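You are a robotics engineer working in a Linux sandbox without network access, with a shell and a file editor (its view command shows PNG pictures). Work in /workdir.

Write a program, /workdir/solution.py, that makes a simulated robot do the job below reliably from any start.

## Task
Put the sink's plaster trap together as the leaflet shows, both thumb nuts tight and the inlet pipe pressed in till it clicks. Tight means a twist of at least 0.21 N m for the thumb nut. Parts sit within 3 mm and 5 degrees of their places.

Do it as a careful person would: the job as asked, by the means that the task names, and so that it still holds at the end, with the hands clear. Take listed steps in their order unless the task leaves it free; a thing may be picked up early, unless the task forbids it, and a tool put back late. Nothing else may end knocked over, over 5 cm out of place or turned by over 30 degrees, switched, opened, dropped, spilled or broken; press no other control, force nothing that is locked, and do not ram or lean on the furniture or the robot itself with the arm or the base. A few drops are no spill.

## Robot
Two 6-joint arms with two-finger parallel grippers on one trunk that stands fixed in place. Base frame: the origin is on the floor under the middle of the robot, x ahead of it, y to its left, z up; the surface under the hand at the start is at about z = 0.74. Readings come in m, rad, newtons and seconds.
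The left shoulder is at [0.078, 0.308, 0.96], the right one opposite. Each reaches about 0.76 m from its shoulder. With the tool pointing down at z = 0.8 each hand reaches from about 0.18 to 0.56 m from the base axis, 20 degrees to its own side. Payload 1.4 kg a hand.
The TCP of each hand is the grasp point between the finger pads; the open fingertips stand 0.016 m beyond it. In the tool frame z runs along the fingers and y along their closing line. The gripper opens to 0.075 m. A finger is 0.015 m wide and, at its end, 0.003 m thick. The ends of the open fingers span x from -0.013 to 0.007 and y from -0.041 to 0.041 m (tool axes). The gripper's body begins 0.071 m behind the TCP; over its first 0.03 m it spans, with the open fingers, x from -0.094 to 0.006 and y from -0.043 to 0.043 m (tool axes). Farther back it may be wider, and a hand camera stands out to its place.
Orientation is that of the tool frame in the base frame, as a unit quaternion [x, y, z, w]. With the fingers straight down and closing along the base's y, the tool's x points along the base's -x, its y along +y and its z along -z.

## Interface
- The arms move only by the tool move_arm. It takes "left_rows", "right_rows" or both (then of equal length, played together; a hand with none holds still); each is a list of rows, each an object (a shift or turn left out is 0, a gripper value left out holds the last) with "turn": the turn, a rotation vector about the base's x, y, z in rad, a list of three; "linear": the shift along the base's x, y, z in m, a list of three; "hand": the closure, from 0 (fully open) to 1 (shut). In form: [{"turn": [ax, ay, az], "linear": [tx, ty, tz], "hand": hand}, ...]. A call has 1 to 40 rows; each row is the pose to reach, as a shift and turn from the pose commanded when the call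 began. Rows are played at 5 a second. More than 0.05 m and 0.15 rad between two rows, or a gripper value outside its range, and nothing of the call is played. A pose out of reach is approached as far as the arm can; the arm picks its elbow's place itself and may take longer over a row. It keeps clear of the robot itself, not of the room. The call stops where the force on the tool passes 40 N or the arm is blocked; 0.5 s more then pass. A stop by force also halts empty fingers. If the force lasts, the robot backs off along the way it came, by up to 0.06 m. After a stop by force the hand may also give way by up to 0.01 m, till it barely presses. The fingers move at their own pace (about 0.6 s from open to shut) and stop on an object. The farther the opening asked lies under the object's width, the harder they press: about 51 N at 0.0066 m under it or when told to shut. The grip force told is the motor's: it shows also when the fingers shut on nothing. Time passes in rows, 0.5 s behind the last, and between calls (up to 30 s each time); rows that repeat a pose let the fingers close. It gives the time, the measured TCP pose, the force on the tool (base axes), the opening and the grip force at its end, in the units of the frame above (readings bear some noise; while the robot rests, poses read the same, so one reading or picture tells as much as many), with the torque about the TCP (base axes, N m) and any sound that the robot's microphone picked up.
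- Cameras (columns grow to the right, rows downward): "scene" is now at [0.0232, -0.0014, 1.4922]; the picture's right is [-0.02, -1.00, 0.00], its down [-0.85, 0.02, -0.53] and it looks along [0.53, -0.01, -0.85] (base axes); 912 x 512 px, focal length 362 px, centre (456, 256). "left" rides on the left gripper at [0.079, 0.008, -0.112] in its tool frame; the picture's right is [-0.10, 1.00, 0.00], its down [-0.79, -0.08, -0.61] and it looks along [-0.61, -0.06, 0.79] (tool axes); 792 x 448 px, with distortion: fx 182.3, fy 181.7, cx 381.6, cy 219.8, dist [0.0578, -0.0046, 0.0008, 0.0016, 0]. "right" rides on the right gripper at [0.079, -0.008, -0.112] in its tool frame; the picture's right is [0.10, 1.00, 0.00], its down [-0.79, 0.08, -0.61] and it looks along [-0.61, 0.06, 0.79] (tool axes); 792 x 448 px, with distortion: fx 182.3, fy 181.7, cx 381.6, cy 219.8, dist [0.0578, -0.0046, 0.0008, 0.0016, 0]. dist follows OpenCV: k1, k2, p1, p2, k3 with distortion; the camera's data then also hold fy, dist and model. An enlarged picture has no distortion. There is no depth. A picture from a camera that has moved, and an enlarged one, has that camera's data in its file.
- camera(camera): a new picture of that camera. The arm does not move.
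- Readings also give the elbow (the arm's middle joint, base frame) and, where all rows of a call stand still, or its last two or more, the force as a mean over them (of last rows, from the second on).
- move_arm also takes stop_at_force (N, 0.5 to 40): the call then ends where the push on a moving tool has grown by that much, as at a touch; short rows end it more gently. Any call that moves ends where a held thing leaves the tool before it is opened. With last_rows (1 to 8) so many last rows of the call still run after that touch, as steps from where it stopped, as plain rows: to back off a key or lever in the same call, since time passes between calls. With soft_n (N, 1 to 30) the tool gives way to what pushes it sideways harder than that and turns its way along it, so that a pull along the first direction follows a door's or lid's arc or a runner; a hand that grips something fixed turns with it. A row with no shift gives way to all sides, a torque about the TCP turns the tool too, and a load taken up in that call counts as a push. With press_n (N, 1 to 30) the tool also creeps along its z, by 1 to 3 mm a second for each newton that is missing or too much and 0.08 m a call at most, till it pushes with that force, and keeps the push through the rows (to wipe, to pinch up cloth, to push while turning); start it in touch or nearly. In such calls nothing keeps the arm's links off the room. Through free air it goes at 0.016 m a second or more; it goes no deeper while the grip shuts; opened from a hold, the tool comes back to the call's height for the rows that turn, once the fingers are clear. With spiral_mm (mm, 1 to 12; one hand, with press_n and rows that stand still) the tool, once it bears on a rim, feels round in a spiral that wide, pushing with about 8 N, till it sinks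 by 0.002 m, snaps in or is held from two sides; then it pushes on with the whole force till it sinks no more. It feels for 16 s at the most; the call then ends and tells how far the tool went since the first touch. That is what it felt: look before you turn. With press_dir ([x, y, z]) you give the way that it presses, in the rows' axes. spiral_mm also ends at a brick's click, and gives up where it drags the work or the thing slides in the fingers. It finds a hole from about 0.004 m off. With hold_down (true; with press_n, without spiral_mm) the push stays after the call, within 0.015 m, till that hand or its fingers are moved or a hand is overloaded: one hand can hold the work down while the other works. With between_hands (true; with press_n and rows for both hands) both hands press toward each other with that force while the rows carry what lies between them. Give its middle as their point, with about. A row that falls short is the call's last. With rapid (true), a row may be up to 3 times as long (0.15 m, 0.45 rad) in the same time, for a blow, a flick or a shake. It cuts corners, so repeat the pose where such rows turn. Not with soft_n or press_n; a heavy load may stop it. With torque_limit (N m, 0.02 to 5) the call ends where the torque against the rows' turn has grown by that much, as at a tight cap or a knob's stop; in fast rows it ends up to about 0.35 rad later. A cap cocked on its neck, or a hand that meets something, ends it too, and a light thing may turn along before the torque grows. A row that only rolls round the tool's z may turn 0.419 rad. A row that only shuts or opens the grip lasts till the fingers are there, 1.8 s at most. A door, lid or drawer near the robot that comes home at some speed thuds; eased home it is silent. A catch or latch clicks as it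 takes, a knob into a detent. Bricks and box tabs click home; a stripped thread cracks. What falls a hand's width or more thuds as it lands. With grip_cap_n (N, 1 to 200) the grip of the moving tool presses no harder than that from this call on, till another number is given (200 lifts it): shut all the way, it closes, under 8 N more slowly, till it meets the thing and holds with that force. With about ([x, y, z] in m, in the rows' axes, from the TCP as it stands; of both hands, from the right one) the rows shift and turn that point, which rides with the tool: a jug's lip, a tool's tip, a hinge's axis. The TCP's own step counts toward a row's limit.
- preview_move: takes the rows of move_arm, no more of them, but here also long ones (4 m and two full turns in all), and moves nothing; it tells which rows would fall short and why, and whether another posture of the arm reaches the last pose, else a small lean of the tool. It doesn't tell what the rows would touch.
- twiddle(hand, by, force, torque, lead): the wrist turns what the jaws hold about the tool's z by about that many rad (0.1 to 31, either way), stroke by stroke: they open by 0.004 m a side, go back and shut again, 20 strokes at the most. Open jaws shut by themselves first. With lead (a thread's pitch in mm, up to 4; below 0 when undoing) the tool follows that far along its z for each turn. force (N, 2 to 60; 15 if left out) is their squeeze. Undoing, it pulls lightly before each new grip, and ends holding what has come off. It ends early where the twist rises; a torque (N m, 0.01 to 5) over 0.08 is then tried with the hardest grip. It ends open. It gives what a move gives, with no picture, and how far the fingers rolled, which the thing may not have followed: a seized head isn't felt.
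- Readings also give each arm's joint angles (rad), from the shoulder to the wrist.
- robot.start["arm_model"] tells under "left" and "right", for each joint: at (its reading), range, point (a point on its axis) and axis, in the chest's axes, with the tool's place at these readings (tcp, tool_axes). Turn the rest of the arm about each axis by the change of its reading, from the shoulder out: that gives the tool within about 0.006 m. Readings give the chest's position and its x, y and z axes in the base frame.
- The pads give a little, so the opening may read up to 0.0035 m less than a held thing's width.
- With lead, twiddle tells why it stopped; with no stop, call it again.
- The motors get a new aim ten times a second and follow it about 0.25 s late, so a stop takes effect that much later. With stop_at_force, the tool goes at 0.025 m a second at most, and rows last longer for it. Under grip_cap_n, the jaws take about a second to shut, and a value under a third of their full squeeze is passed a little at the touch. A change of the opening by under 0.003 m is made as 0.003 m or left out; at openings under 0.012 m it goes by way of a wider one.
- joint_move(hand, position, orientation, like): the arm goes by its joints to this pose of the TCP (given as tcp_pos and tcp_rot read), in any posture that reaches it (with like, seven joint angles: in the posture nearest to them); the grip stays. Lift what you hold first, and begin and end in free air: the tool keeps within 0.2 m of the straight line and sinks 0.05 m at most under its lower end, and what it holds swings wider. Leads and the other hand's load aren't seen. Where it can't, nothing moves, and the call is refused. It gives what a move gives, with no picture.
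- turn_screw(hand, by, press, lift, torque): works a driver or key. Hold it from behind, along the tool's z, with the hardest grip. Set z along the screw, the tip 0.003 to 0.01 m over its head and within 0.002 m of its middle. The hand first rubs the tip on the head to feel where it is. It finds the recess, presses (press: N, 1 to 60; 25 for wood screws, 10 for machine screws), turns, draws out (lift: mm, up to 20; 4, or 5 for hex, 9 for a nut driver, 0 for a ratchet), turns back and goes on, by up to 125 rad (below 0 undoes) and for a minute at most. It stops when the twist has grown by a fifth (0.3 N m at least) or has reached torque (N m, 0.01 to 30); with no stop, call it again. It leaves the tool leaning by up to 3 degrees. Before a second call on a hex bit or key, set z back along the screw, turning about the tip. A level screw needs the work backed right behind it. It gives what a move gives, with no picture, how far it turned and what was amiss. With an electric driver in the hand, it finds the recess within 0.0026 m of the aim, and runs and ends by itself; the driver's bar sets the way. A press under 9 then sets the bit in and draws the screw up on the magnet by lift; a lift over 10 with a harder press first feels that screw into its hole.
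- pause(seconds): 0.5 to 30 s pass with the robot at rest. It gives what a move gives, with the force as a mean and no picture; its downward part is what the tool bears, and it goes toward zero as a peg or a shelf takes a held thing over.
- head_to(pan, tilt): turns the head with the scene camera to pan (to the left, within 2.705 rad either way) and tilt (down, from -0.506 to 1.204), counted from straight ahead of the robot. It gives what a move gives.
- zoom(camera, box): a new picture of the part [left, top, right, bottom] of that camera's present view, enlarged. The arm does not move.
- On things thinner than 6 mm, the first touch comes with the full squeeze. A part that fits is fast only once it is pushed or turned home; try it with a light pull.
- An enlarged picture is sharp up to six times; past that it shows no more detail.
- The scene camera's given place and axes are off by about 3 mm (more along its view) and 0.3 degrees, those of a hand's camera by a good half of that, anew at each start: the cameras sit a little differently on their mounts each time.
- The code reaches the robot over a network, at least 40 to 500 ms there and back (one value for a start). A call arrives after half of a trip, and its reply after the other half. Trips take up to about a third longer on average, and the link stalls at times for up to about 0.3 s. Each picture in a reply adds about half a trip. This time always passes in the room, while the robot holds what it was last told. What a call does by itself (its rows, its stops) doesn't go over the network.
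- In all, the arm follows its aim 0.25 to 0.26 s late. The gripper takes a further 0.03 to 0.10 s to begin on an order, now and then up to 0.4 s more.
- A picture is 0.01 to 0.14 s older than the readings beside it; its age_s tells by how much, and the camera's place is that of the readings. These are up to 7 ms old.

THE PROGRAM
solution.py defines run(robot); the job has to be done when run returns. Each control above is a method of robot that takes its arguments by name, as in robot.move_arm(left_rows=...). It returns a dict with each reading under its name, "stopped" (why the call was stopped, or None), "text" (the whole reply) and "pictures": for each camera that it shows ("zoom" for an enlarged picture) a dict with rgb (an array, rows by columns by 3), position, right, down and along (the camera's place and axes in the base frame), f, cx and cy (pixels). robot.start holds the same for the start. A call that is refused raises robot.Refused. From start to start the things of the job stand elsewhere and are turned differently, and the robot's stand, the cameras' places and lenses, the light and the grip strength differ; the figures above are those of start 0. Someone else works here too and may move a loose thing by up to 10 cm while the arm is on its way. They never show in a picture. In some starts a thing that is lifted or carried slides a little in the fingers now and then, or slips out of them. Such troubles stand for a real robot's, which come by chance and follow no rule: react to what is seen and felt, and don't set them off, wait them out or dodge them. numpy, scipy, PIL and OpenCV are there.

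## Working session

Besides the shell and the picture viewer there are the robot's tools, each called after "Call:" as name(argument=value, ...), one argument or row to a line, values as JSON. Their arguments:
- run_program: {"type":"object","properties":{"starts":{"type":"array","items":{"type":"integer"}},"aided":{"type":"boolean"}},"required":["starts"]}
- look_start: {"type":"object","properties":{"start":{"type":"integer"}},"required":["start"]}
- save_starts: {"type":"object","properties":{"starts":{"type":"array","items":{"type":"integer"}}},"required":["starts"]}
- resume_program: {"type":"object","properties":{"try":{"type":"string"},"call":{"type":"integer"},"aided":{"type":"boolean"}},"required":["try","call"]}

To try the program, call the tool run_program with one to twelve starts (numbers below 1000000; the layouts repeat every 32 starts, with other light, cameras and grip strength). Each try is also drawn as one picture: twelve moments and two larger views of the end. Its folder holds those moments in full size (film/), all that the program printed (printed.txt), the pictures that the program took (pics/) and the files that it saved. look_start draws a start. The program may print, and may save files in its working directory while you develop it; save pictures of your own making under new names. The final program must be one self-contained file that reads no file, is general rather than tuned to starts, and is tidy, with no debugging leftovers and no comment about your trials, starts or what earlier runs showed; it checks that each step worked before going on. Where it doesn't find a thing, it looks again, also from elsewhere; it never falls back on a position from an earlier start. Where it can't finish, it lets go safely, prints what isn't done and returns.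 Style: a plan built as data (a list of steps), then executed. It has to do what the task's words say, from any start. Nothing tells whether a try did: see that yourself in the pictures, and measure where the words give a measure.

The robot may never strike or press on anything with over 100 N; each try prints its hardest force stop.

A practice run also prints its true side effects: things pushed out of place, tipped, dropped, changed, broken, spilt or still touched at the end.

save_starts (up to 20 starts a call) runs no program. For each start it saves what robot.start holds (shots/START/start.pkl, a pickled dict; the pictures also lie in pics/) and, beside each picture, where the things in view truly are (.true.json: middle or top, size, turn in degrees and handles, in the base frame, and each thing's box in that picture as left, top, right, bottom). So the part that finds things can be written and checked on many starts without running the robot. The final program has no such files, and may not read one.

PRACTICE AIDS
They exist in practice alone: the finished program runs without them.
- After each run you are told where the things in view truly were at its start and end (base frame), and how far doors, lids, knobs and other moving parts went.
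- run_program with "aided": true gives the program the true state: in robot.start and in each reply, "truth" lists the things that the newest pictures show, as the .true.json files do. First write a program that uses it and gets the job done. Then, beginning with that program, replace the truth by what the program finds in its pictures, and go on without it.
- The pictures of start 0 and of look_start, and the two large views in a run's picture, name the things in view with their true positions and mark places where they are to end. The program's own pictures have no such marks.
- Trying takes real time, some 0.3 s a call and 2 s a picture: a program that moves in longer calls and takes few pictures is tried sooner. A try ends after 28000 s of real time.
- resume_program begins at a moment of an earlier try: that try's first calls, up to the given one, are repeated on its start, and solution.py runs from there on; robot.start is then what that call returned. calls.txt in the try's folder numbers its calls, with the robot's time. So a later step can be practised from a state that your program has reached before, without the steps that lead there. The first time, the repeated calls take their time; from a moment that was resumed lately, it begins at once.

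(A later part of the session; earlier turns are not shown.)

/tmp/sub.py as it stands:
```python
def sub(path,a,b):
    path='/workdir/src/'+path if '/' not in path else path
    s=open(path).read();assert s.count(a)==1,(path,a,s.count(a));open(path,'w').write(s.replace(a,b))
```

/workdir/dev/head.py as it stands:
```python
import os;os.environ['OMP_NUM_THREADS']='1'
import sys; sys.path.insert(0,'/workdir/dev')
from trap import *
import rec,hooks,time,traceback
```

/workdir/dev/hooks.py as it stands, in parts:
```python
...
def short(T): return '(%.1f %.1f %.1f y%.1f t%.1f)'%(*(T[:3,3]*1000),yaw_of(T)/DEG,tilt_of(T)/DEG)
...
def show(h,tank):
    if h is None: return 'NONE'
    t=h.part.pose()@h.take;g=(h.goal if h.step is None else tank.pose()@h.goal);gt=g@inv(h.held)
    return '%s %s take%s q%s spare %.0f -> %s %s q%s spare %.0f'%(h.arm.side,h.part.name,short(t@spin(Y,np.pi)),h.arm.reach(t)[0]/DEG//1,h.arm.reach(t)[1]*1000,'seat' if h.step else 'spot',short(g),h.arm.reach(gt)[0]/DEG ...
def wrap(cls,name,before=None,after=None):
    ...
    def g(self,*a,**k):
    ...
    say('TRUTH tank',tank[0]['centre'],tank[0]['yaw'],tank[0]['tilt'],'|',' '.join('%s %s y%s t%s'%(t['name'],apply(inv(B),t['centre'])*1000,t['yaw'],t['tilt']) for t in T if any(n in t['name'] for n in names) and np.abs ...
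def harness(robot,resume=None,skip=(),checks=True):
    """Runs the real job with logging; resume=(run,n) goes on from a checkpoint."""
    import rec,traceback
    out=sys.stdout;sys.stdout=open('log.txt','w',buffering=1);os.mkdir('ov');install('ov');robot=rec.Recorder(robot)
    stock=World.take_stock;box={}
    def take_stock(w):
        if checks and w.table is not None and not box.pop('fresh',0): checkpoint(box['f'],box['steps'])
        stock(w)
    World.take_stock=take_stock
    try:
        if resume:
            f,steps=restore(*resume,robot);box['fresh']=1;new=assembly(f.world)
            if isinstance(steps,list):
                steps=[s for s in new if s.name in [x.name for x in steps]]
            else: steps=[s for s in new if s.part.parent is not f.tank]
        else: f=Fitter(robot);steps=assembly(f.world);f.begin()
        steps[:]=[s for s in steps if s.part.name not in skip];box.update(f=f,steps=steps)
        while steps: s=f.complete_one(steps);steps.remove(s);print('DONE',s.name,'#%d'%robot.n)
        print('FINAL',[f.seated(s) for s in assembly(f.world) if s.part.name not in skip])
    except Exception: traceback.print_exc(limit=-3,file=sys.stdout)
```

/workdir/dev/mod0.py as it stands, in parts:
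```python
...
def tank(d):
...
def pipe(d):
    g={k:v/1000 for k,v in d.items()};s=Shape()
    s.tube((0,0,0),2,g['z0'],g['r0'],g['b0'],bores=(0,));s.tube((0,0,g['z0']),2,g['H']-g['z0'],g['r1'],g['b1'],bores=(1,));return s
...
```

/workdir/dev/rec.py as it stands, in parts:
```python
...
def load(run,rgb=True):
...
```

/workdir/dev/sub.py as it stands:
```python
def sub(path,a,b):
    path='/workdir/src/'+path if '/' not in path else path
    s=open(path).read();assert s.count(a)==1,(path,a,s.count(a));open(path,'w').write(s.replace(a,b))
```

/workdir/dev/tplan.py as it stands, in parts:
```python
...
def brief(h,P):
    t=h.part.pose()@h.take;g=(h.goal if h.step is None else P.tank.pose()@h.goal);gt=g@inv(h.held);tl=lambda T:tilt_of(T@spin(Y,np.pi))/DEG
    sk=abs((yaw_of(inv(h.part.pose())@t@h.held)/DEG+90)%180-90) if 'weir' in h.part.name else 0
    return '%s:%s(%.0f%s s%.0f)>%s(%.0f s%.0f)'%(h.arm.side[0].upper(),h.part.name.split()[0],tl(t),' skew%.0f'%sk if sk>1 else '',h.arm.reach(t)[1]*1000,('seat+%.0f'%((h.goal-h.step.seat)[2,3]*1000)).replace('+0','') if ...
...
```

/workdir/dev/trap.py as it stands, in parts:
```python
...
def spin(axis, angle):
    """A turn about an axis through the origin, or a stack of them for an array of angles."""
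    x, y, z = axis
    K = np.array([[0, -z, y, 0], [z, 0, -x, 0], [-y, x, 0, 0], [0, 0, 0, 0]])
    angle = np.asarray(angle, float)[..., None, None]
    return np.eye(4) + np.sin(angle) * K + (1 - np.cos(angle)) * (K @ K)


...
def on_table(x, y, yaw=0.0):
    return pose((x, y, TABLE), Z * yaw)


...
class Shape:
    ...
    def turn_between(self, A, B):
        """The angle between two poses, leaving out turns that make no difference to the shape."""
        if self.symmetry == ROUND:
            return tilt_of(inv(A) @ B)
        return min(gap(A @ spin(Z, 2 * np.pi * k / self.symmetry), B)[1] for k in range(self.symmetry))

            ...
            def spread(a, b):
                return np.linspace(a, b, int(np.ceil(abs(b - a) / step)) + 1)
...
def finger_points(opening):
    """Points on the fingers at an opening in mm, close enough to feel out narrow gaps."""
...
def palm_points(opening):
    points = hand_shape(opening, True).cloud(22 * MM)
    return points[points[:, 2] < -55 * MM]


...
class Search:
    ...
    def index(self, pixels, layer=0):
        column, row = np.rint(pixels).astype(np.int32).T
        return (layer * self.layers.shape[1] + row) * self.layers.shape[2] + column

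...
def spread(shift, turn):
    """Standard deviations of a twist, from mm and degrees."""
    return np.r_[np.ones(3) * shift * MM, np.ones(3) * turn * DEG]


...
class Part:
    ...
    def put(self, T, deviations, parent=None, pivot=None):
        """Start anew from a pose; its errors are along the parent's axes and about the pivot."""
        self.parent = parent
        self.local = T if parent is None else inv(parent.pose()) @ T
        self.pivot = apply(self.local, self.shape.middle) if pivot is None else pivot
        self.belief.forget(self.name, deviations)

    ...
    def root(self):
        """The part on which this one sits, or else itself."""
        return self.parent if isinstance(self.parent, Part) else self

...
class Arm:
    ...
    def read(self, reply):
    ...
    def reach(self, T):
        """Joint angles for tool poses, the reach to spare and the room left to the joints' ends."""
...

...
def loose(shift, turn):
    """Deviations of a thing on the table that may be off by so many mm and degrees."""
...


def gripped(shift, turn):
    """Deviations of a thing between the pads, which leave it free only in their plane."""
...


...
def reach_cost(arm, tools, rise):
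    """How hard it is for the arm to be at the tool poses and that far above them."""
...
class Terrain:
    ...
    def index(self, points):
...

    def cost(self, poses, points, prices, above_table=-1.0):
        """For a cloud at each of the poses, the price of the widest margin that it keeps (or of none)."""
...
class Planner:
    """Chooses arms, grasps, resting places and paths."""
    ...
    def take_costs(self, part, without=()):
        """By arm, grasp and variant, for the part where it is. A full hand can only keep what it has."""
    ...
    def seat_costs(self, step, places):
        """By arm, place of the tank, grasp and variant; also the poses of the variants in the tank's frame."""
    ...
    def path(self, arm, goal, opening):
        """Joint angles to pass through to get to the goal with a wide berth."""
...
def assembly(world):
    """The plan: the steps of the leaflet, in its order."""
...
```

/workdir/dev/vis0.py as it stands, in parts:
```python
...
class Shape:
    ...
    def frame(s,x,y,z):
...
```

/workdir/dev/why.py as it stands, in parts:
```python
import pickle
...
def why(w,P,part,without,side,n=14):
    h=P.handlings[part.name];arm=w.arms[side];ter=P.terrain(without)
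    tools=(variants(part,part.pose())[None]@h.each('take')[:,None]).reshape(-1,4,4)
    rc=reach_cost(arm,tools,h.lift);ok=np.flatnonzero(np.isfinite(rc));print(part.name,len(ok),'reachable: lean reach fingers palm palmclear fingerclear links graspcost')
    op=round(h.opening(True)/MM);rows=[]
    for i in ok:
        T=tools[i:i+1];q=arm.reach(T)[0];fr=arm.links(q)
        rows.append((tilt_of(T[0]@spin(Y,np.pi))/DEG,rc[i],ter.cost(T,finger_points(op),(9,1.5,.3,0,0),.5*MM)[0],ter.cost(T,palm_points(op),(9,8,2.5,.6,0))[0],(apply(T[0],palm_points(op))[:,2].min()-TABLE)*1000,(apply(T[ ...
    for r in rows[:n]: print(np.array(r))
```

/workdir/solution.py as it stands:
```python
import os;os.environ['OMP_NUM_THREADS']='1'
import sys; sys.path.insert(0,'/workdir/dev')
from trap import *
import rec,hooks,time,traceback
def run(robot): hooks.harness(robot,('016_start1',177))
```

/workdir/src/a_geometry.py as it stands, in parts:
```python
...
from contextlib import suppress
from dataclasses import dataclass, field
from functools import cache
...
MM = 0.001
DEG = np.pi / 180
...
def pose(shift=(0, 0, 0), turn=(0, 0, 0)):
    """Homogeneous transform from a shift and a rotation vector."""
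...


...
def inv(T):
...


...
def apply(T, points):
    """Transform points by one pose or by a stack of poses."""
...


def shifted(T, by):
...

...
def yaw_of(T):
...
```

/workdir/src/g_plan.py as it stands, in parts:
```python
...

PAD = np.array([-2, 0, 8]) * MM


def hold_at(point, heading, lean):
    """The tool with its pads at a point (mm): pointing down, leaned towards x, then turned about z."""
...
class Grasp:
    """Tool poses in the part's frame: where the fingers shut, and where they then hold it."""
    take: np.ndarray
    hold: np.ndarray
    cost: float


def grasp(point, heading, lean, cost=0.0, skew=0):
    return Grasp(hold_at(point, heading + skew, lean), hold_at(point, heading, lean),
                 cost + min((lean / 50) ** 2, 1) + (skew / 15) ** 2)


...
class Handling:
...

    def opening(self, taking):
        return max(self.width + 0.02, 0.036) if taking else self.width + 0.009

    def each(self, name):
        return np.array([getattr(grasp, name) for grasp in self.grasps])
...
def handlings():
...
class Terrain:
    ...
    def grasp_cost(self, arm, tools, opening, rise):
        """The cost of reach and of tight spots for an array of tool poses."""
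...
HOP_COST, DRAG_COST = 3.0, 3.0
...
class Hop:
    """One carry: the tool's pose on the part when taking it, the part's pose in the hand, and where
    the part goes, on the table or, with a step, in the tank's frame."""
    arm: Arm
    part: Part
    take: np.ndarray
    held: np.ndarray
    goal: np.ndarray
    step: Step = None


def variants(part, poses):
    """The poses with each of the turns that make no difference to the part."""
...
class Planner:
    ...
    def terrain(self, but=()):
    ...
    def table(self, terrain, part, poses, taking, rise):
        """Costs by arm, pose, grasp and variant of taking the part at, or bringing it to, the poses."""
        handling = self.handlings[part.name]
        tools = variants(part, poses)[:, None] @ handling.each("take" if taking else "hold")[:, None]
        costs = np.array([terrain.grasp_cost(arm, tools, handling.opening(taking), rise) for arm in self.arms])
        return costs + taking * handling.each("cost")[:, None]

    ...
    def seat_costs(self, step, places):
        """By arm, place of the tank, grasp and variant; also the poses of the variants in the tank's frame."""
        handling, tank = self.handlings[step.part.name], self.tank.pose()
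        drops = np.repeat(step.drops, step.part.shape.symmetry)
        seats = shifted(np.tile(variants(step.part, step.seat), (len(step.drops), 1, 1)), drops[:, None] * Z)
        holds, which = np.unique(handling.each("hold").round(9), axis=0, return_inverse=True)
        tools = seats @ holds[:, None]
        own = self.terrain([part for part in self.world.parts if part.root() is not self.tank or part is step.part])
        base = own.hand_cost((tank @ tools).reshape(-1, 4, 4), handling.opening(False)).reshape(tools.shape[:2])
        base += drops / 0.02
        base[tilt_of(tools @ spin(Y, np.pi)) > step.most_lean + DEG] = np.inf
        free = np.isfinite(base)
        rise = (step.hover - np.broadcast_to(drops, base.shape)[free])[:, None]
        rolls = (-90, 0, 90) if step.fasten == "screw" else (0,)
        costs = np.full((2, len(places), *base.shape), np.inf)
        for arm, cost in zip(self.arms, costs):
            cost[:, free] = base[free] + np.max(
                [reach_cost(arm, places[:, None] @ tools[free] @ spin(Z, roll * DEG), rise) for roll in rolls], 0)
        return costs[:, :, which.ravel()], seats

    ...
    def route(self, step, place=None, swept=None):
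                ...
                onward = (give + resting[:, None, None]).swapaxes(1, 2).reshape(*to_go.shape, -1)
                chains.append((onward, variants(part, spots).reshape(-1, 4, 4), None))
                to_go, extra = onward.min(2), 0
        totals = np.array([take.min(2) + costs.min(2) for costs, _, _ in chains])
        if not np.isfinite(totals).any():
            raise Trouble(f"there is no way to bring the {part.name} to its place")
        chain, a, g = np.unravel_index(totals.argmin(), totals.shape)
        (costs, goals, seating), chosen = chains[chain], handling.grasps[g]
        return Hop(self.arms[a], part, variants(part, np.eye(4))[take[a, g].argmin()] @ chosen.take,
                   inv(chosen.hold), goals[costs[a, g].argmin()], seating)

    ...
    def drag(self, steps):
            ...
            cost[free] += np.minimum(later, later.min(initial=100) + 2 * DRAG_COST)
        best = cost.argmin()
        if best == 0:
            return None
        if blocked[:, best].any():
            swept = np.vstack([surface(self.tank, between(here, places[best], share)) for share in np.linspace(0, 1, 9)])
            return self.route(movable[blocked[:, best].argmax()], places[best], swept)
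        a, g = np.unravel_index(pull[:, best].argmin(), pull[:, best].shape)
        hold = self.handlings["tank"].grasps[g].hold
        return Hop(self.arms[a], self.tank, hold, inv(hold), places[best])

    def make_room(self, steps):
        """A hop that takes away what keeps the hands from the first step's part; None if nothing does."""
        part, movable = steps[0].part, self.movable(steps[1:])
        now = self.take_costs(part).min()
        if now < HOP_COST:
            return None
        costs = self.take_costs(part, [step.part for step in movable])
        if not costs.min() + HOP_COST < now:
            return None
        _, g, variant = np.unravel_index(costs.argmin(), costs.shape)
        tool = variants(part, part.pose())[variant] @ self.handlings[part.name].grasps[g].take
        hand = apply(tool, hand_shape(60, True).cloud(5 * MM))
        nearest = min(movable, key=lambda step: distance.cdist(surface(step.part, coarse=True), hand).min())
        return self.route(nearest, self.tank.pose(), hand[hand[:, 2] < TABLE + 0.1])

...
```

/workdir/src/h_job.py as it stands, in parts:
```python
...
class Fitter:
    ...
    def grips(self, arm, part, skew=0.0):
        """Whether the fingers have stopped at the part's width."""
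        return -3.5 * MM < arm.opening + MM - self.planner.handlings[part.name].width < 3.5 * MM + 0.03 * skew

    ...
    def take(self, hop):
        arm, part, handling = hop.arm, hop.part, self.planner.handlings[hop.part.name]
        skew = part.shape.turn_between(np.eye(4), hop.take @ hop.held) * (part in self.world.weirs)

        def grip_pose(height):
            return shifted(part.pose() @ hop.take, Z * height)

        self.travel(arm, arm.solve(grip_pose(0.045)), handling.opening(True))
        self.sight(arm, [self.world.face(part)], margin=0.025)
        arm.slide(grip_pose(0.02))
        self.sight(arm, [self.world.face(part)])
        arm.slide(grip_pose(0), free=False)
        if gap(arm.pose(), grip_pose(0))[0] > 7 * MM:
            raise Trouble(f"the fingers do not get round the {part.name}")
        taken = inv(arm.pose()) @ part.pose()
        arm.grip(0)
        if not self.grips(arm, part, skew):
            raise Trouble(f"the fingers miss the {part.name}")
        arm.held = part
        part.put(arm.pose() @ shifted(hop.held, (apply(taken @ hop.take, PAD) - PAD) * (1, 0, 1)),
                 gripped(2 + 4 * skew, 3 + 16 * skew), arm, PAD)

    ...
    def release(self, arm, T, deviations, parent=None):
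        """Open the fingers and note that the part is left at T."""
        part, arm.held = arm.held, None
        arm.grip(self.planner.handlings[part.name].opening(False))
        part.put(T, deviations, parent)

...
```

```bash
cd /workdir/dev; python3 - <<'EOF'
from sub import sub
G='g_plan.py';H='h_job.py'
sub(G,'''    """Tool poses in the part's frame: where the fingers shut, and where they then hold it."""
    take: np.ndarray
    hold: np.ndarray
    cost: float


def grasp(point, heading, lean, cost=0.0, skew=0):
    return Grasp(hold_at(point, heading + skew, lean), hold_at(point, heading, lean),
                 cost + min((lean / 50) ** 2, 1) + (skew / 15) ** 2)
''','''    """Tool poses in the part's frame: where the fingers shut, and where they then hold it. They come
    with so much play, and askew by so many degrees."""
    take: np.ndarray
    hold: np.ndarray
    play: float
    skew: float
    cost: float


def grasp(point, heading, lean, cost=0.0, skew=0):
    return Grasp(hold_at(point, heading + skew, lean), hold_at(point, heading, lean), 0.04 if abs(skew) > 10 else 0.02,
                 abs(skew), cost + min((lean / 50) ** 2, 1) + (skew / 15) ** 2)
''')
sub(G,'''    def opening(self, taking):
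        return max(self.width + 0.02, 0.036) if taking else self.width + 0.009

''','')
sub(G,'PAD = np.array([-2, 0, 8]) * MM\n','PAD = np.array([-2, 0, 8]) * MM\nRELEASE_PLAY = 9 * MM\n')
sub(G,'''    """One carry: the tool's pose on the part when taking it, the part's pose in the hand, and where
    the part goes, on the table or, with a step, in the tank's frame."""
    arm: Arm
    part: Part
    take: np.ndarray
    held: np.ndarray
''','''    """One carry. Its goal is on the table or, with a step, in the tank's frame."""
    arm: Arm
    part: Part
    grasp: Grasp
''')
sub(G,'''        costs = np.array([terrain.grasp_cost(arm, tools, handling.opening(taking), rise) for arm in self.arms])
''','''        plays = handling.each("play") if taking else np.full(len(handling.grasps), RELEASE_PLAY)
        costs = np.empty((2, *tools.shape[:3]))
        for play in set(plays):
            costs[:, :, plays == play] = [terrain.grasp_cost(arm, tools[:, plays == play], handling.width + play, rise)
                                          for arm in self.arms]
''')
s=open('/workdir/src/'+G).read().replace('handling.opening(False)','handling.width + RELEASE_PLAY');open('/workdir/src/'+G,'w').write(s)
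sub(G,'''        return Hop(self.arms[a], part, variants(part, np.eye(4))[take[a, g].argmin()] @ chosen.take,
                   inv(chosen.hold), goals[costs[a, g].argmin()], seating)''','''        chosen = replace(chosen, take=variants(part, np.eye(4))[take[a, g].argmin()] @ chosen.take)
        return Hop(self.arms[a], part, chosen, goals[costs[a, g].argmin()], seating)''')
sub(G,'''        hold = self.handlings["tank"].grasps[g].hold
        return Hop(self.arms[a], self.tank, hold, inv(hold), places[best])''','''        return Hop(self.arms[a], self.tank, self.handlings["tank"].grasps[g], places[best])''')
sub('a_geometry.py','import dataclass, field','import dataclass, field, replace')
sub(H,'''        arm, part, handling = hop.arm, hop.part, self.planner.handlings[hop.part.name]
        skew = part.shape.turn_between(np.eye(4), hop.take @ hop.held) * (part in self.world.weirs)
''','''        arm, part, how = hop.arm, hop.part, hop.grasp
''')
sub(H,'part.pose() @ hop.take, Z','part.pose() @ how.take, Z')
sub(H,'handling.opening(True))','self.planner.handlings[part.name].width + how.play)')
sub(H,'self.grips(arm, part, skew):','self.grips(arm, part, how.skew):')
sub(H,'3.5 * MM + 0.03 * skew','(3.5 + skew / 2) * MM')
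sub(H,'''shifted(hop.held, (apply(taken @ hop.take, PAD) - PAD) * (1, 0, 1)),
                 gripped(2 + 4 * skew, 3 + 16 * skew), arm, PAD)''','''shifted(inv(how.hold), (apply(taken @ how.take, PAD) - PAD) * (1, 0, 1)),
                 gripped(2 + how.skew / 15, 3 + how.skew / 4), arm, PAD)''')
sub(H,'self.planner.handlings[part.name].opening(False))','self.planner.handlings[part.name].width + RELEASE_PLAY)')
sub('/workdir/dev/tplan.py','''t=h.part.pose()@h.take;g=(h.goal if h.step is None else P.tank.pose()@h.goal);gt=g@inv(h.held);''','''t=h.part.pose()@h.grasp.take;g=(h.goal if h.step is None else P.tank.pose()@h.goal);gt=g@h.grasp.hold;''')
sub('/workdir/dev/tplan.py','''sk=abs((yaw_of(inv(h.part.pose())@t@h.held)/DEG+90)%180-90) if 'weir' in h.part.name else 0''','sk=h.grasp.skew')
sub('/workdir/dev/hooks.py','t=h.part.pose()@h.take;g=(h.goal if h.step is None else tank.pose()@h.goal);gt=g@inv(h.held)','t=h.part.pose()@h.grasp.take;g=(h.goal if h.step is None else tank.pose()@h.goal);gt=g@h.grasp.hold')
sub('/workdir/dev/hooks.py',"%(h.arm.side,h.part.name,short(t@","%(h.arm.side,h.part.name+(' skew %d'%h.grasp.skew if h.grasp.skew else ''),short(t@")
sub('/workdir/dev/why.py','op=round(h.opening(True)/MM);rows=[]\n    for i in ok:\n','rows=[]\n    for i in ok:\n        op=round((h.width+h.grasps[i//part.shape.symmetry].play)/MM)\n')
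EOF
cd ..; python3 dev/build.py; cd dev; time python3 tplan.py -v 2 11 7 8 1 5
```

```text
1960 lines
== 2 (11 hops, 5s) R:pipe(43 s343)>260,-140,up(40 s331) L:tank(30 s47)>330,-30,y-179(30 s195) L:yellow(66 skew21 s31)>seat+45(66 s284) L:blue(69 skew27 s13)>seat+30(69 s253) NONE green weir(729.8 0.8 746.0 y0.7 t0.0) R:basket(30 s336)>seat(30 s156) L:lid(0 s35)>seat(0 s78) L:second(0 s163)>235,105,up(0 s242) R:second(0 s48)>seat(0 s124) R:first(0 s84)>seat(0 s43) R:pipe(10 s259)>seat(10 s67)
== 11 (12 hops, 3s) R:tank(10 s68)>355,-90,y-160(10 s166) L:yellow(63 skew21 s24)>seat+45(63 s276) L:blue(63 skew36 s18)>seat+45(63 s253) R:tank(0 s113)>330,-90,y-175(0 s107) NONE green weir(736.5 0.4 746.0 y-0.3 t0.0) R:basket(10 s52)>seat(10 s126) L:lid(45 s27)>seat(45 s115) L:first(0 s211)>seat(0 s56) R:second(30 s75)>260,35,up(30 s158) R:second(0 s106)>seat(0 s157) L:pipe(43 s107)>260,70,up(40 s285) R:pipe(10 s107)>seat(10 s102)
== 7 (15 hops, 4s) R:basket(10 s64)>460,-245,up(10 s121) L:lid(0 s37)>410,315,y90(0 s183) L:tank(40 s62)>405,0,y-90(40 s197) L:green(20 s79)>seat(20 s66) L:blue(20 s68)>seat(20 s120) L:yellow(20 s60)>seat(20 s94) R:basket(20 s164)>seat(20 s65) L:lid(0 s180)>seat(0 s41) L:tank(20 s142)>405,240,y-90(20 s273) R:first(25 s61)>360,0,up(25 s177) L:first(0 s68)>seat(0 s182) R:second(44 s33)>360,0,up(44 s254) L:second(0 s68)>seat(0 s63) R:pipe(27 s51)>385,70,up(60 s237) L:pipe(0 s89)>seat(0 s148)
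== 8 (14 hops, 3s) L:lid(0 s65)>410,350,y90(0 s171) L:tank(30 s50)>405,120,y-96(30 s268) L:green(20 s83)>seat(20 s156) L:blue(20 s77)>seat(20 s185) L:yellow(20 s69)>seat(20 s172) L:basket(40 s72)>seat(40 s162) L:lid(0 s171)>seat(0 s108) R:first(0 s39)>360,-70,up(0 s159) L:first(0 s42)>seat(0 s142) R:second(44 s29)>360,-70,up(44 s299) L:second(0 s42)>seat(0 s32) R:pipe(23 s33)>399,-165,ly(23 s236) L:pipe(43 s149)>385,315,up(40 s248) L:pipe(0 s160)>seat(0 s132)
== 1 (12 hops, 3s) L:lid(0 s46)>335,210,y-90(0 s233) R:tank(20 s68)>380,-60,y-118(20 s153) L:green(20 s122)>seat(20 s67) L:blue(20 s111)>seat(20 s95) L:yellow(20 s97)>seat(20 s83) R:basket(10 s50)>seat(10 s69) L:lid(0 s255)>seat(0 s52) R:first(0 s41)>seat(0 s97) R:second(0 s262)>seat(0 s48) R:pipe(15 s34)>435,-231,ly(15 s147) R:pipe(43 s328)>310,-245,up(40 s300) R:pipe(20 s310)>seat(20 s90)
== 5 (10 hops, 3s) L:green(50 s326)>seat+45(50 s62) L:blue(40 s231)>seat+15(40 s67) R:yellow(40 s52)>seat+30(40 s100) R:basket(10 s67)>285,-280,up(10 s287) L:basket(40 s36)>seat(40 s42) R:tank(20 s76)>530,-150,y-104(20 s121) R:lid(30 s267)>seat(30 s69) R:first(0 s224)>seat(0 s40) MISSING second nut MISSING pipe
real	0m46.137s
user	1m22.361s
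sys	0m6.612s
```

```bash
cd /workdir/dev; python3 - <<'EOF'
from why import *
w=pickle.load(open('/tmp/009_start2.pkl','rb'));w.belief.mean[w.belief.slices['base'].start]=w.weirs[1].pose()[0,3]-.66;P=Planner(w)
g=w.weirs[2];why(w,P,g,[w.tank,w.lid,*w.weirs[:2]],'left')
ter=P.terrain([w.tank,w.lid,*w.weirs[:2]])
for v in (0,np.pi):
  for sk in(45,-45):
    T=g.pose()@spin(Z,v)@hold_at((0,-40,50),90+sk,69)
    if w.arms['left'].reach(T)[1]>0:
        print(v,sk,hooks.short(T),w.arms['left'].reach(T))
        p=apply(T,finger_points(45));bad=p[:,2]<=ter.levels[0][ter.index(p)];print(finger_points(45)[bad]*1000,p[bad]*1000)
EOF
```

```text
green weir 8 reachable: lean reach fingers palm palmclear fingerclear links graspcost
[66.   2.1  1.5  0.   9.9 46.4  0.   0.  15.6]
[69.   2.   1.5  0.   2.2 46.6  0.   0.  13. ]
[69.   1.6  1.5  0.   2.2 46.6  0.   0.  14.2]
[69.   1.3  1.5  0.   2.2 46.6  0.   0.  15.6]
[66.   2.1  1.5  0.   6.9 43.4  0.   0.  14.6]
[69.   2.   1.5  0.  -0.8 43.6  0.   0.  12. ]
[69.   1.6  1.5  0.  -0.8 43.6  0.   0.  13.2]
[69.   1.2  1.5  0.  -0.8 43.6  0.   0.  14.6]
3.141592653589793 45 (723.5 46.5 797.0 y135.7 t111.0) (array([ 0.3,  1.5,  0.6, -0.1,  1.1, -0.2]), np.float64(0.007884033421565295), np.float64(0.5552463788415637))
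[] []
```

```bash
cd /workdir/dev; python3 - <<'EOF'
from why import *
import traceback
w=pickle.load(open('/tmp/009_start2.pkl','rb'));w.belief.mean[w.belief.slices['base'].start]=w.weirs[1].pose()[0,3]-.66;P=Planner(w);steps=assembly(w)
w.tank.put(on_table(.33,-.03,-179*DEG),loose(1,1));w.pipe.put(on_table(.26,-.14),loose(1,1))
for s in steps[:2]: s.part.put(w.tank.pose()@s.seat,spread(1,1),w.tank)
g=w.weirs[2];tk=P.take_costs(g);print(tk.min((1,2)),P.take_costs(g,[w.lid]).min((1,2)));ok=np.isfinite(tk.min(2)[0])
print(P.seat_costs(steps[2],w.tank.pose()[None])[0].min(3)[0,0][ok])
h=P.handlings['green weir'];own=P.terrain([p for p in w.parts if p.root() is not w.tank or p is g])
for lean in(63,66,69):
  for drop in(.015,.03,.045,.055):
    for v in(0,np.pi):
        T=(w.tank.pose()@shifted(steps[2].seat,Z*drop)@spin(Z,v)@hold_at((0,-40,50),90,lean))[None]
        print(lean,drop,v>0,own.cost(T,finger_points(14),(9,1.5,.3,0,0)),own.cost(T,palm_points(14),(9,8,2.5,.6,0)),reach_cost(w.arms['left'],T,.06),end=' | ')
    print()
EOF
```

```text
[ inf 19.8] [18.1 19.8]
[]
63 0.015 False [9.] [0.] [0.1] | 63 0.015 True [9.] [0.] [inf] | 
63 0.03 False [9.] [0.] [0.1] | 63 0.03 True [9.] [0.] [inf] | 
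63 0.045 False [0.3] [0.] [0.1] | 63 0.045 True [0.3] [0.] [inf] | 
63 0.055 False [0.] [0.] [0.1] | 63 0.055 True [0.] [0.] [inf] | 
66 0.015 False [9.] [0.] [0.1] | 66 0.015 True [9.] [0.] [inf] | 
66 0.03 False [9.] [0.] [0.1] | 66 0.03 True [9.] [0.] [inf] | 
66 0.045 False [0.3] [0.] [0.1] | 66 0.045 True [0.3] [0.] [inf] | 
66 0.055 False [0.] [0.] [0.1] | 66 0.055 True [0.] [0.] [inf] | 
69 0.015 False [9.] [0.] [0.1] | 69 0.015 True [9.] [0.] [inf] | 
69 0.03 False [9.] [0.] [0.1] | 69 0.03 True [9.] [0.] [inf] | 
69 0.045 False [0.3] [0.] [0.1] | 69 0.045 True [0.3] [0.] [inf] | 
69 0.055 False [0.] [0.] [0.1] | 69 0.055 True [0.] [0.] [inf] | 
```

```bash
cd /workdir/dev; python3 - <<'EOF'
from sub import sub
G='g_plan.py';H='h_job.py'
sub(G,'''        now = self.take_costs(part).min()
        if now < HOP_COST:
            return None
        costs = self.take_costs(part, [step.part for step in movable])
        if not costs.min() + HOP_COST < now:
            return None
        _, g, variant = np.unravel_index(costs.argmin(), costs.shape)
''','''        now = self.take_costs(part)
        if now.min() < HOP_COST:
            return None
        costs = self.take_costs(part, [step.part for step in movable])
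        a, g, variant = np.unravel_index(costs.argmin(), costs.shape)
        if not costs.min() + HOP_COST < now[a].min():
            return None
''')
EOF
cd ..; python3 dev/build.py; cd dev; time python3 tplan.py -v 2 11; cd ..; cat dev/head.py - > solution.py <<'EOF'
def run(robot): hooks.harness(robot)
EOF
```

```text
1960 lines
== 2 (12 hops, 5s) R:pipe(43 s343)>260,-140,up(40 s331) L:tank(30 s47)>330,-30,y-179(30 s195) L:yellow(66 skew21 s31)>seat+45(66 s284) L:blue(69 skew27 s13)>seat+30(69 s253) L:lid(0 s35)>485,105,y150(0 s48) L:green(69 skew45 s8)>seat+45(69 s330) R:basket(30 s336)>seat(30 s156) L:lid(0 s33)>seat(0 s68) L:second(0 s163)>235,105,up(0 s242) R:second(0 s48)>seat(0 s124) R:first(0 s84)>seat(0 s43) R:pipe(10 s259)>seat(10 s67)
== 11 (12 hops, 3s) R:tank(10 s68)>355,-90,y-160(10 s166) L:yellow(63 skew21 s24)>seat+45(63 s276) L:blue(63 skew36 s18)>seat+45(63 s253) L:lid(45 s27)>535,0,y90(45 s51) L:green(69 skew45 s7)>seat+45(69 s309) R:basket(10 s52)>seat(10 s100) L:lid(45 s43)>seat(45 s62) L:first(0 s211)>seat(0 s49) R:second(30 s111)>260,0,up(30 s193) R:second(0 s152)>seat(0 s121) L:pipe(43 s107)>260,35,up(40 s224) R:pipe(10 s137)>seat(10 s78)
real	0m19.408s
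user	0m32.698s
sys	0m2.927s
```

```bash
cd /workdir; python3 - <<'EOF'
import sys;sys.path.insert(0,'dev')
from sub import sub
K='/workdir/dev/hooks.py'
sub(K,'def harness(robot,resume=None,skip=(),checks=True):','def harness(robot,resume=None,skip=(),checks=True,upto=9):')
sub(K,"while steps: s=f.complete_one","while steps and steps[0].number<=upto: s=f.complete_one")
sub(K,"'#%d'%robot.n)\n","'#%d'%robot.n,time.strftime('%H:%M:%S'),'cpu %.0f'%time.process_time())\n")
sub(K,"print('FINAL',","if not steps: print('FINAL',")
EOF
cat dev/head.py - > solution.py <<'EOF'
def run(robot): hooks.harness(robot,upto=1)
EOF
```

```text
(no output)
```

Call:
run_program(
  starts=[2,6,11],
)

```text
start 2: the program ran to its end; ended at 264 s after 70 calls; force stops 0; side effects: none; picture: runs/030_start2/film.png
truly, at the start (base frame, m): trap tank middle [0.481, -0.065, 0.792], turned -180.0 degrees; tall blue weir middle [0.7, 0.0, 0.784], turned 180.0 degrees; middle yellow weir middle [0.66, 0.0, 0.779], turned 180.0 degrees; low green weir middle [0.74, 0.0, 0.774], turned 180.0 degrees; strainer basket middle [0.275, -0.226, 0.778], turned -51.0 degrees; trap lid middle [0.521, 0.138, 0.753], turned 179.0 degrees; thumb nut middle [0.362, 0.168, 0.748], turned -124.0 degrees; thumb nut middle [0.279, 0.062, 0.748], turned 142.0 degrees; inlet pipe middle [0.281, -0.025, 0.759], turned 40.0 degrees; trap leaflet middle [0.549, -0.281, 0.873], turned 176.0 degrees
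truly, at the end (base frame, m): trap tank middle [0.481, -0.065, 0.792], turned -180.0 degrees; tall blue weir middle [0.7, 0.0, 0.784], turned 180.0 degrees; middle yellow weir middle [0.66, 0.0, 0.779], turned 180.0 degrees; low green weir middle [0.74, 0.0, 0.774], turned 180.0 degrees; strainer basket middle [0.275, -0.226, 0.778], turned -51.0 degrees; trap lid middle [0.521, 0.138, 0.753], turned 179.0 degrees; thumb nut middle [0.362, 0.168, 0.748], turned -124.0 degrees; thumb nut middle [0.279, 0.062, 0.748], turned 142.0 degrees; inlet pipe middle [0.281, -0.025, 0.759], turned 40.0 degrees

start 6: the program ran to its end; ended at 659 s after 299 calls; force stops 0; side effects: trap weir2 is still touched; picture: runs/030_start6/film.png
truly, at the start (base frame, m): trap tank middle [0.494, -0.082, 0.792], turned 180.0 degrees; tall blue weir middle [0.7, 0.0, 0.784], turned 180.0 degrees; middle yellow weir middle [0.66, 0.0, 0.779], turned 180.0 degrees; low green weir middle [0.74, 0.0, 0.774], turned 180.0 degrees; strainer basket middle [0.315, -0.09, 0.778], turned 122.0 degrees; trap lid middle [0.517, 0.121, 0.753], turned 173.0 degrees; thumb nut middle [0.371, 0.137, 0.748], turned 17.0 degrees; thumb nut middle [0.239, 0.135, 0.748], turned -99.0 degrees; inlet pipe middle [0.293, 0.078, 0.759], turned 94.0 degrees; trap leaflet middle [0.579, -0.307, 0.873], turned 179.0 degrees
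truly, at the end (base frame, m): trap tank middle [0.325, -0.066, 0.792], turned -136.0 degrees; tall blue weir middle [0.355, -0.038, 0.782], turned 44.0 degrees; middle yellow weir middle [0.318, -0.066, 0.832], turned 54.0 degrees; low green weir middle [0.289, -0.095, 0.976], turned -137.0 degrees; strainer basket middle [0.264, -0.207, 0.778], turned 1.0 degrees; trap lid middle [0.492, 0.07, 0.753], turned 150.0 degrees; thumb nut middle [0.371, 0.137, 0.748], turned 17.0 degrees; thumb nut middle [0.239, 0.135, 0.748], turned -99.0 degrees; inlet pipe middle [0.293, 0.078, 0.759], turned 94.0 degrees; trap leaflet middle [0.579, -0.307, 0.873], turned 179.0 degrees
truly, parts that move: brown mailer right inner wall turns from 90 (shut) to 0 (open) degrees: 0 at the start, 0 to 0 on the way, 0 at the end; brown mailer right outer wall turns from 90 (shut) to 0 (open) degrees: -0 at the start, -0 to -0 on the way, -0 at the end; brown mailer right back ear turns from 90 (shut) to 0 (open) degrees: 0 at the start, 0 to 0 on the way, 0 at the end; brown mailer right front ear turns from 90 (shut) to 0 (open) degrees: -0 at the start, -0 to -0 on the way, -0 at the end; brown mailer right lid wing turns from 90 (shut) to 0 (open) degrees: 0 at the start, 0 to 0 on the way, 0 at the end

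start 11: the program ran to its end; ended at 288 s after 106 calls; force stops 0; side effects: none; picture: runs/030_start11/film.png
truly, at the start (base frame, m): trap tank middle [0.463, -0.069, 0.792], turned -175.0 degrees; tall blue weir middle [0.7, 0.0, 0.784], turned 180.0 degrees; middle yellow weir middle [0.66, 0.0, 0.779], turned 180.0 degrees; low green weir middle [0.74, 0.0, 0.774], turned 180.0 degrees; strainer basket middle [0.343, 0.077, 0.778], turned 94.0 degrees; trap lid middle [0.727, 0.158, 0.753], turned -179.0 degrees; thumb nut middle [0.306, 0.166, 0.748], turned 8.0 degrees; thumb nut middle [0.307, -0.013, 0.748], turned -90.0 degrees; inlet pipe middle [0.444, 0.086, 0.759], turned -105.0 degrees; trap leaflet middle [0.521, -0.313, 0.873], turned -179.0 degrees
truly, at the end (base frame, m): trap tank middle [0.37, -0.098, 0.792], turned -175.0 degrees; tall blue weir middle [0.703, 0.0, 0.784], turned -180.0 degrees; middle yellow weir middle [0.37, -0.098, 0.777], turned -175.0 degrees; low green weir middle [0.74, 0.0, 0.774], turned 180.0 degrees; strainer basket middle [0.343, 0.077, 0.778], turned 94.0 degrees; trap lid middle [0.727, 0.158, 0.753], turned -179.0 degrees; thumb nut middle [0.306, 0.166, 0.748], turned 8.0 degrees; thumb nut middle [0.307, -0.013, 0.748], turned -90.0 degrees; inlet pipe middle [0.414, 0.091, 0.76], turned 176.0 degrees; trap leaflet middle [0.521, -0.313, 0.873], turned -179.0 degrees
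truly, parts that move: brown mailer right inner wall turns from 90 (shut) to 0 (open) degrees: 0 at the start, 0 to 0 on the way, 0 at the end; brown mailer right outer wall turns from 90 (shut) to 0 (open) degrees: -0 at the start, -0 to -0 on the way, -0 at the end; brown mailer right back ear turns from 90 (shut) to 0 (open) degrees: 0 at the start, 0 to 0 on the way, 0 at the end; brown mailer right front ear turns from 90 (shut) to 0 (open) degrees: -0 at the start, -0 to -0 on the way, -0 at the end; brown mailer right wall top turns from 90 (shut) to 0 (open) degrees: 0 at the start, 0 to 0 on the way, 0 at the end; brown mailer right lid wing turns from 90 (shut) to 0 (open) degrees: 0 at the start, 0 to 0 on the way, 0 at the end
```

```bash
cd /workdir; python3 dev/lg.py 030 -b | cut -c1-220
```

```text
== 030_start11
HOP right tank take(480.2 -137.5 826.6 y94.5 t10.0) spare 75 -> spot (380.0 -90.0 740.0 y-175.5 t0.0) spare 168
ck 43  HOP left yellow weir skew 27 take(653.0 47.8 808.7 y-63.0 t57.0) spare 23 -> seat (367.9 -95.7 789.0 y-175.9 t0.0) spare 200
TROUBLE take the fingers do not get round the yellow weir
Trying again: the fingers do not get round the yellow weir.
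ck 53  HOP left yellow weir skew 36 take(652.4 47.1 808.6 y-54.0 t57.0) spare 22 -> seat (367.9 -95.7 789.0 y-175.9 t0.1) spare 183
off yellow weir [1.4 -0.9 1.5] True
DONE slide the yellow weir into its slots #79 20:51:17 cpu 24
ck 79  HOP left blue weir skew 39 take(690.8 47.1 817.1 y-51.2 t69.1) spare 13 -> seat (408.7 -92.6 789.0 y-175.9 t0.1) spare 176
TROUBLE slide the left arm does not reach the place
Trying again: the left arm does not reach the place.
ck 85  HOP left blue weir skew 51 take(699.0 45.7 818.6 y-44.3 t68.0) spare 15 -> seat (408.7 -92.6 789.0 y-175.8 t0.2) spare 175
TROUBLE take the blue weir is not where it was
Trying again: the blue weir is not where it was.
ck 93  Trying again: there is no way to bring the blue weir to its place.
ck 94  HOP left blue weir skew 51 take(699.8 45.9 818.0 y-43.1 t67.9) spare 12 -> seat (408.8 -92.7 788.9 y-175.8 t0.2) spare 174
TROUBLE take the blue weir is not where it was
Trying again: the blue weir is not where it was.
ck 102  Trying again: there is no way to bring the blue weir to its place.
ck 103  Trying again: there is no way to bring the blue weir to its place.
ck 104  Trying again: there is no way to bring the blue weir to its place.
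ck 105  Trying again: there is no way to bring the blue weir to its place.
Traceback (most recent call last):
File "/workdir/dev/hooks.py", line 117, in harness
while steps and steps[0].number<=upto: s=f.complete_one(steps);steps.remove(s);print('DONE',s.name,'#%d'%robot.n,time.strftime('%H:%M:%S'),'cpu %.0f'%time.process_time())
~~~~~~~~~~~~~~^^^^^^^
File "/workdir/dev/trap.py", line 1942, in complete_one
raise Trouble("too many tries")
trap.Trouble: too many tries
== 030_start2
HOP right pipe take(248.7 -47.0 766.8 y40.9 t43.0) spare 342 -> spot (260.0 140.0 740.0 y-45.0 t0.0) spare 79
TROUBLE go the right arm was held up on its way
Trying again: the right arm was held up on its way.
ck 35  HOP right pipe take(248.7 -47.0 766.8 y40.9 t43.0) spare 343 -> spot (260.0 140.0 740.0 y-45.0 t0.0) spare 79
TROUBLE go the right arm was held up on its way
Trying again: the right arm was held up on its way.
ck 40  HOP right pipe take(248.8 -47.1 766.8 y41.0 t43.0) spare 343 -> spot (260.0 140.0 740.0 y-45.0 t0.0) spare 79
TROUBLE go the right arm was held up on its way
Trying again: the right arm was held up on its way.
ck 45  HOP right pipe take(248.8 -47.1 766.8 y41.0 t43.0) spare 343 -> spot (260.0 140.0 740.0 y-45.0 t0.0) spare 79
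TROUBLE go the right arm was held up on its way
Trying again: the right arm was held up on its way.
ck 50  HOP right pipe take(248.8 -47.1 766.8 y41.0 t43.1) spare 343 -> spot (260.0 -140.0 740.0 y165.0 t0.0) spare 330
TROUBLE go the right arm was held up on its way
Trying again: the right arm was held up on its way.
ck 55  HOP right pipe take(248.9 -47.1 766.8 y41.0 t43.1) spare 343 -> spot (260.0 -140.0 740.0 y165.0 t0.0) spare 330
TROUBLE go the right arm was held up on its way
Trying again: the right arm was held up on its way.
ck 60  HOP right pipe take(248.9 -47.1 766.8 y41.0 t43.1) spare 343 -> spot (260.0 -140.0 740.0 y165.0 t0.0) spare 330
TROUBLE go the right arm was held up on its way
Trying again: the right arm was held up on its way.
ck 65  HOP right pipe take(248.9 -47.1 766.8 y41.0 t43.1) spare 343 -> spot (260.0 -140.0 740.0 y165.0 t0.0) spare 330
TROUBLE go the right arm was held up on its way
Trying again: the right arm was held up on its way.
Traceback (most recent call last):
File "/workdir/dev/hooks.py", line 117, in harness
while steps and steps[0].number<=upto: s=f.complete_one(steps);steps.remove(s);print('DONE',s.name,'#%d'%robot.n,time.strftime('%H:%M:%S'),'cpu %.0f'%time.process_time())
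~~~~~~~~~~~~~~^^^^^^^
File "/workdir/dev/trap.py", line 1942, in complete_one
raise Trouble("too many tries")
trap.Trouble: too many tries
== 030_start6
HOP right basket take(307.8 -92.0 816.0 y44.9 t0.0) spare 152 -> spot (260.0 -210.0 740.0 y-75.0 t0.0) spare 295
ck 45  HOP right tank take(502.1 -150.0 827.2 y-90.3 t10.0) spare 73 -> spot (330.0 -60.0 740.0 y-135.3 t0.0) spare 119
ck 58  HOP left yellow weir skew 21 take(649.5 47.4 804.8 y-68.6 t63.0) spare 29 -> seat (324.5 -69.1 789.1 y-137.3 t0.0) spare 318
off yellow weir [1.6 -3.7 5.5] False
ck 79  HOP right yellow weir take(325.7 -70.0 805.4 y130.7 t7.6) spare 149 -> seat (323.8 -68.9 744.4 y42.7 t0.1) spare 164
off yellow weir [3.3 -9.3 1.1] False
ck 102  HOP right yellow weir take(323.6 -72.2 800.3 y132.3 t9.1) spare 170 -> seat (324.4 -68.0 744.9 y42.2 t0.2) spare 162
off yellow weir [5.4 -6. 8.4] False
ck 117  HOP right yellow weir take(319.7 -66.7 803.5 y134.0 t13.9) spare 186 -> seat (324.7 -68.0 745.4 y42.2 t0.3) spare 158
off yellow weir [5.8 -4.8 6.6] False
ck 140  HOP right yellow weir take(319.4 -69.1 805.6 y133.4 t14.3) spare 178 -> seat (324.2 -69.8 745.9 y-137.2 t0.3) spare 163
ck 162  HOP left blue weir skew 27 take(688.5 47.2 813.8 y-63.3 t69.1) spare 19 -> seat (350.3 -39.8 775.7 y-137.0 t0.2) spare 345
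off blue weir [1.2 1.2 6.1] False
ck 183  HOP right blue weir take(351.7 -39.4 821.8 y-49.4 t5.6) spare 122 -> seat (350.1 -39.3 745.5 y43.1 t0.2) spare 125
off blue weir [2.8 -2.5 5.6] False
ck 211  HOP left blue weir take(346.5 -35.6 817.5 y-46.6 t13.2) spare 89 -> seat (349.4 -39.7 745.8 y-136.9 t0.2) spare 77
off blue weir [1.7 -1.9 1.9] True
DONE slide the blue weir into its slots #232 20:59:48 cpu 44
ck 232  HOP left lid take(475.9 125.3 765.1 y-7.3 t0.1) spare 40 -> spot (485.0 70.0 740.0 y150.0 t0.0) spare 42
ck 247  HOP left green weir skew 42 take(726.3 46.0 796.8 y-47.8 t69.1) spare 10 -> seat (289.5 -95.4 791.4 y-136.6 t0.3) spare 330
TROUBLE take the fingers miss the green weir
Trying again: the fingers miss the green weir.
ck 257  HOP left green weir skew 42 take(726.7 46.0 796.6 y-47.9 t69.1) spare 10 -> seat (289.5 -95.4 791.5 y-136.6 t0.3) spare 330
TROUBLE take the green weir is not where it was
Trying again: the green weir is not where it was.
ck 263  HOP left green weir skew 42 take(726.7 46.0 796.6 y-48.0 t69.2) spare 10 -> seat (289.5 -95.4 791.5 y-136.6 t0.3) spare 330
slide #275 l at [256.4 -54.2 902.3] err [0. 0. 0.] F [3.9 -2. -1.7] w 3.5 STOP out of reach in tank (49.9 2.0 103.1 y-0.4 t1.3)
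shake #278 l at [256.3 -54.1 902.2] err [0. 0. 0.] F [2.7 -3.1 -1.6] w 3.5 STOP out of reach in tank (49.9 -1.1 103.6 y-0.7 t1.6)
slide #280 l at [250.9 -52.6 908. ] err [0. 0. 0.] F [1.7 0.7 2.2] w 3.5 STOP out of reach in tank (52.8 -5.8 109.4 y0.1 t1.2)
shake #283 l at [251. -52.4 907.2] err [0. 0. 0.] F [1.5 1.1 3.3] w 3.5 STOP out of reach in tank (52.7 -6.2 108.6 y-0.4 t1.5)
slide #285 l at [250.4 -50.9 906.2] err [0. 0. 0.] F [-0.3 -0.9 1.4] w 3.5 STOP out of reach in tank (51.6 -8.5 106.7 y0.1 t2.4)
shake #288 l at [250.4 -50.4 905.2] err [0. 0. 0.] F [0.5 0.2 2.4] w 3.5 STOP out of reach in tank (51.3 -8.9 105.7 y-0.0 t2.4)
slide #290 l at [250. -47.4 904.4] err [0. 0. 0.] F [-1.1 2.4 8.5] w 3.5 STOP out of reach in tank (48.8 -11.7 104.7 y0.3 t2.8)
shake #293 l at [249.4 -47.8 903.9] err [0. 0. 0.] F [-0.6 0.2 6. ] w 3.5 STOP out of reach in tank (49.8 -12.0 104.1 y-0.1 t2.9)
TROUBLE enter the green weir does not go in
Trying again: the green weir does not go in.
ck 296  HOP left green weir skew 51 take(184.7 462.4 1027.2 y33.6 t45.9) spare 125 -> seat (289.5 -95.4 791.4 y-136.4 t0.2) spare 331
TROUBLE go the left arm was held up on its way
Trying again: the left arm was held up on its way.
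TROUBLE set_down the left arm does not reach the place
Traceback (most recent call last):
File "/workdir/dev/hooks.py", line 24, in g
try: r=f(self,*a,**k)
~^^^^^^^^^^^^^
File "/workdir/dev/trap.py", line 890, in go
return self.follow(path[1:], **options)
~~~~~~~~~~~^^^^^^^^^^^^^^^^^^^^^
File "/workdir/dev/trap.py", line 879, in follow
raise Trouble(f"the {self.side} arm was held up on its way")
trap.Trouble: the left arm was held up on its way

During handling of the above exception, another exception occurred:

Traceback (most recent call last):
File "/workdir/dev/hooks.py", line 24, in g
try: r=f(self,*a,**k)
~^^^^^^^^^^^^^
File "/workdir/dev/trap.py", line 1747, in set_down
self.travel(arm, arm.solve(tool_at(lift)))
~~~~~~~~~^^^^^^^^^^^^^^^
File "/workdir/dev/trap.py", line 816, in solve
raise Trouble(f"the {self.side} arm does not reach the place")
trap.Trouble: the left arm does not reach the place
```

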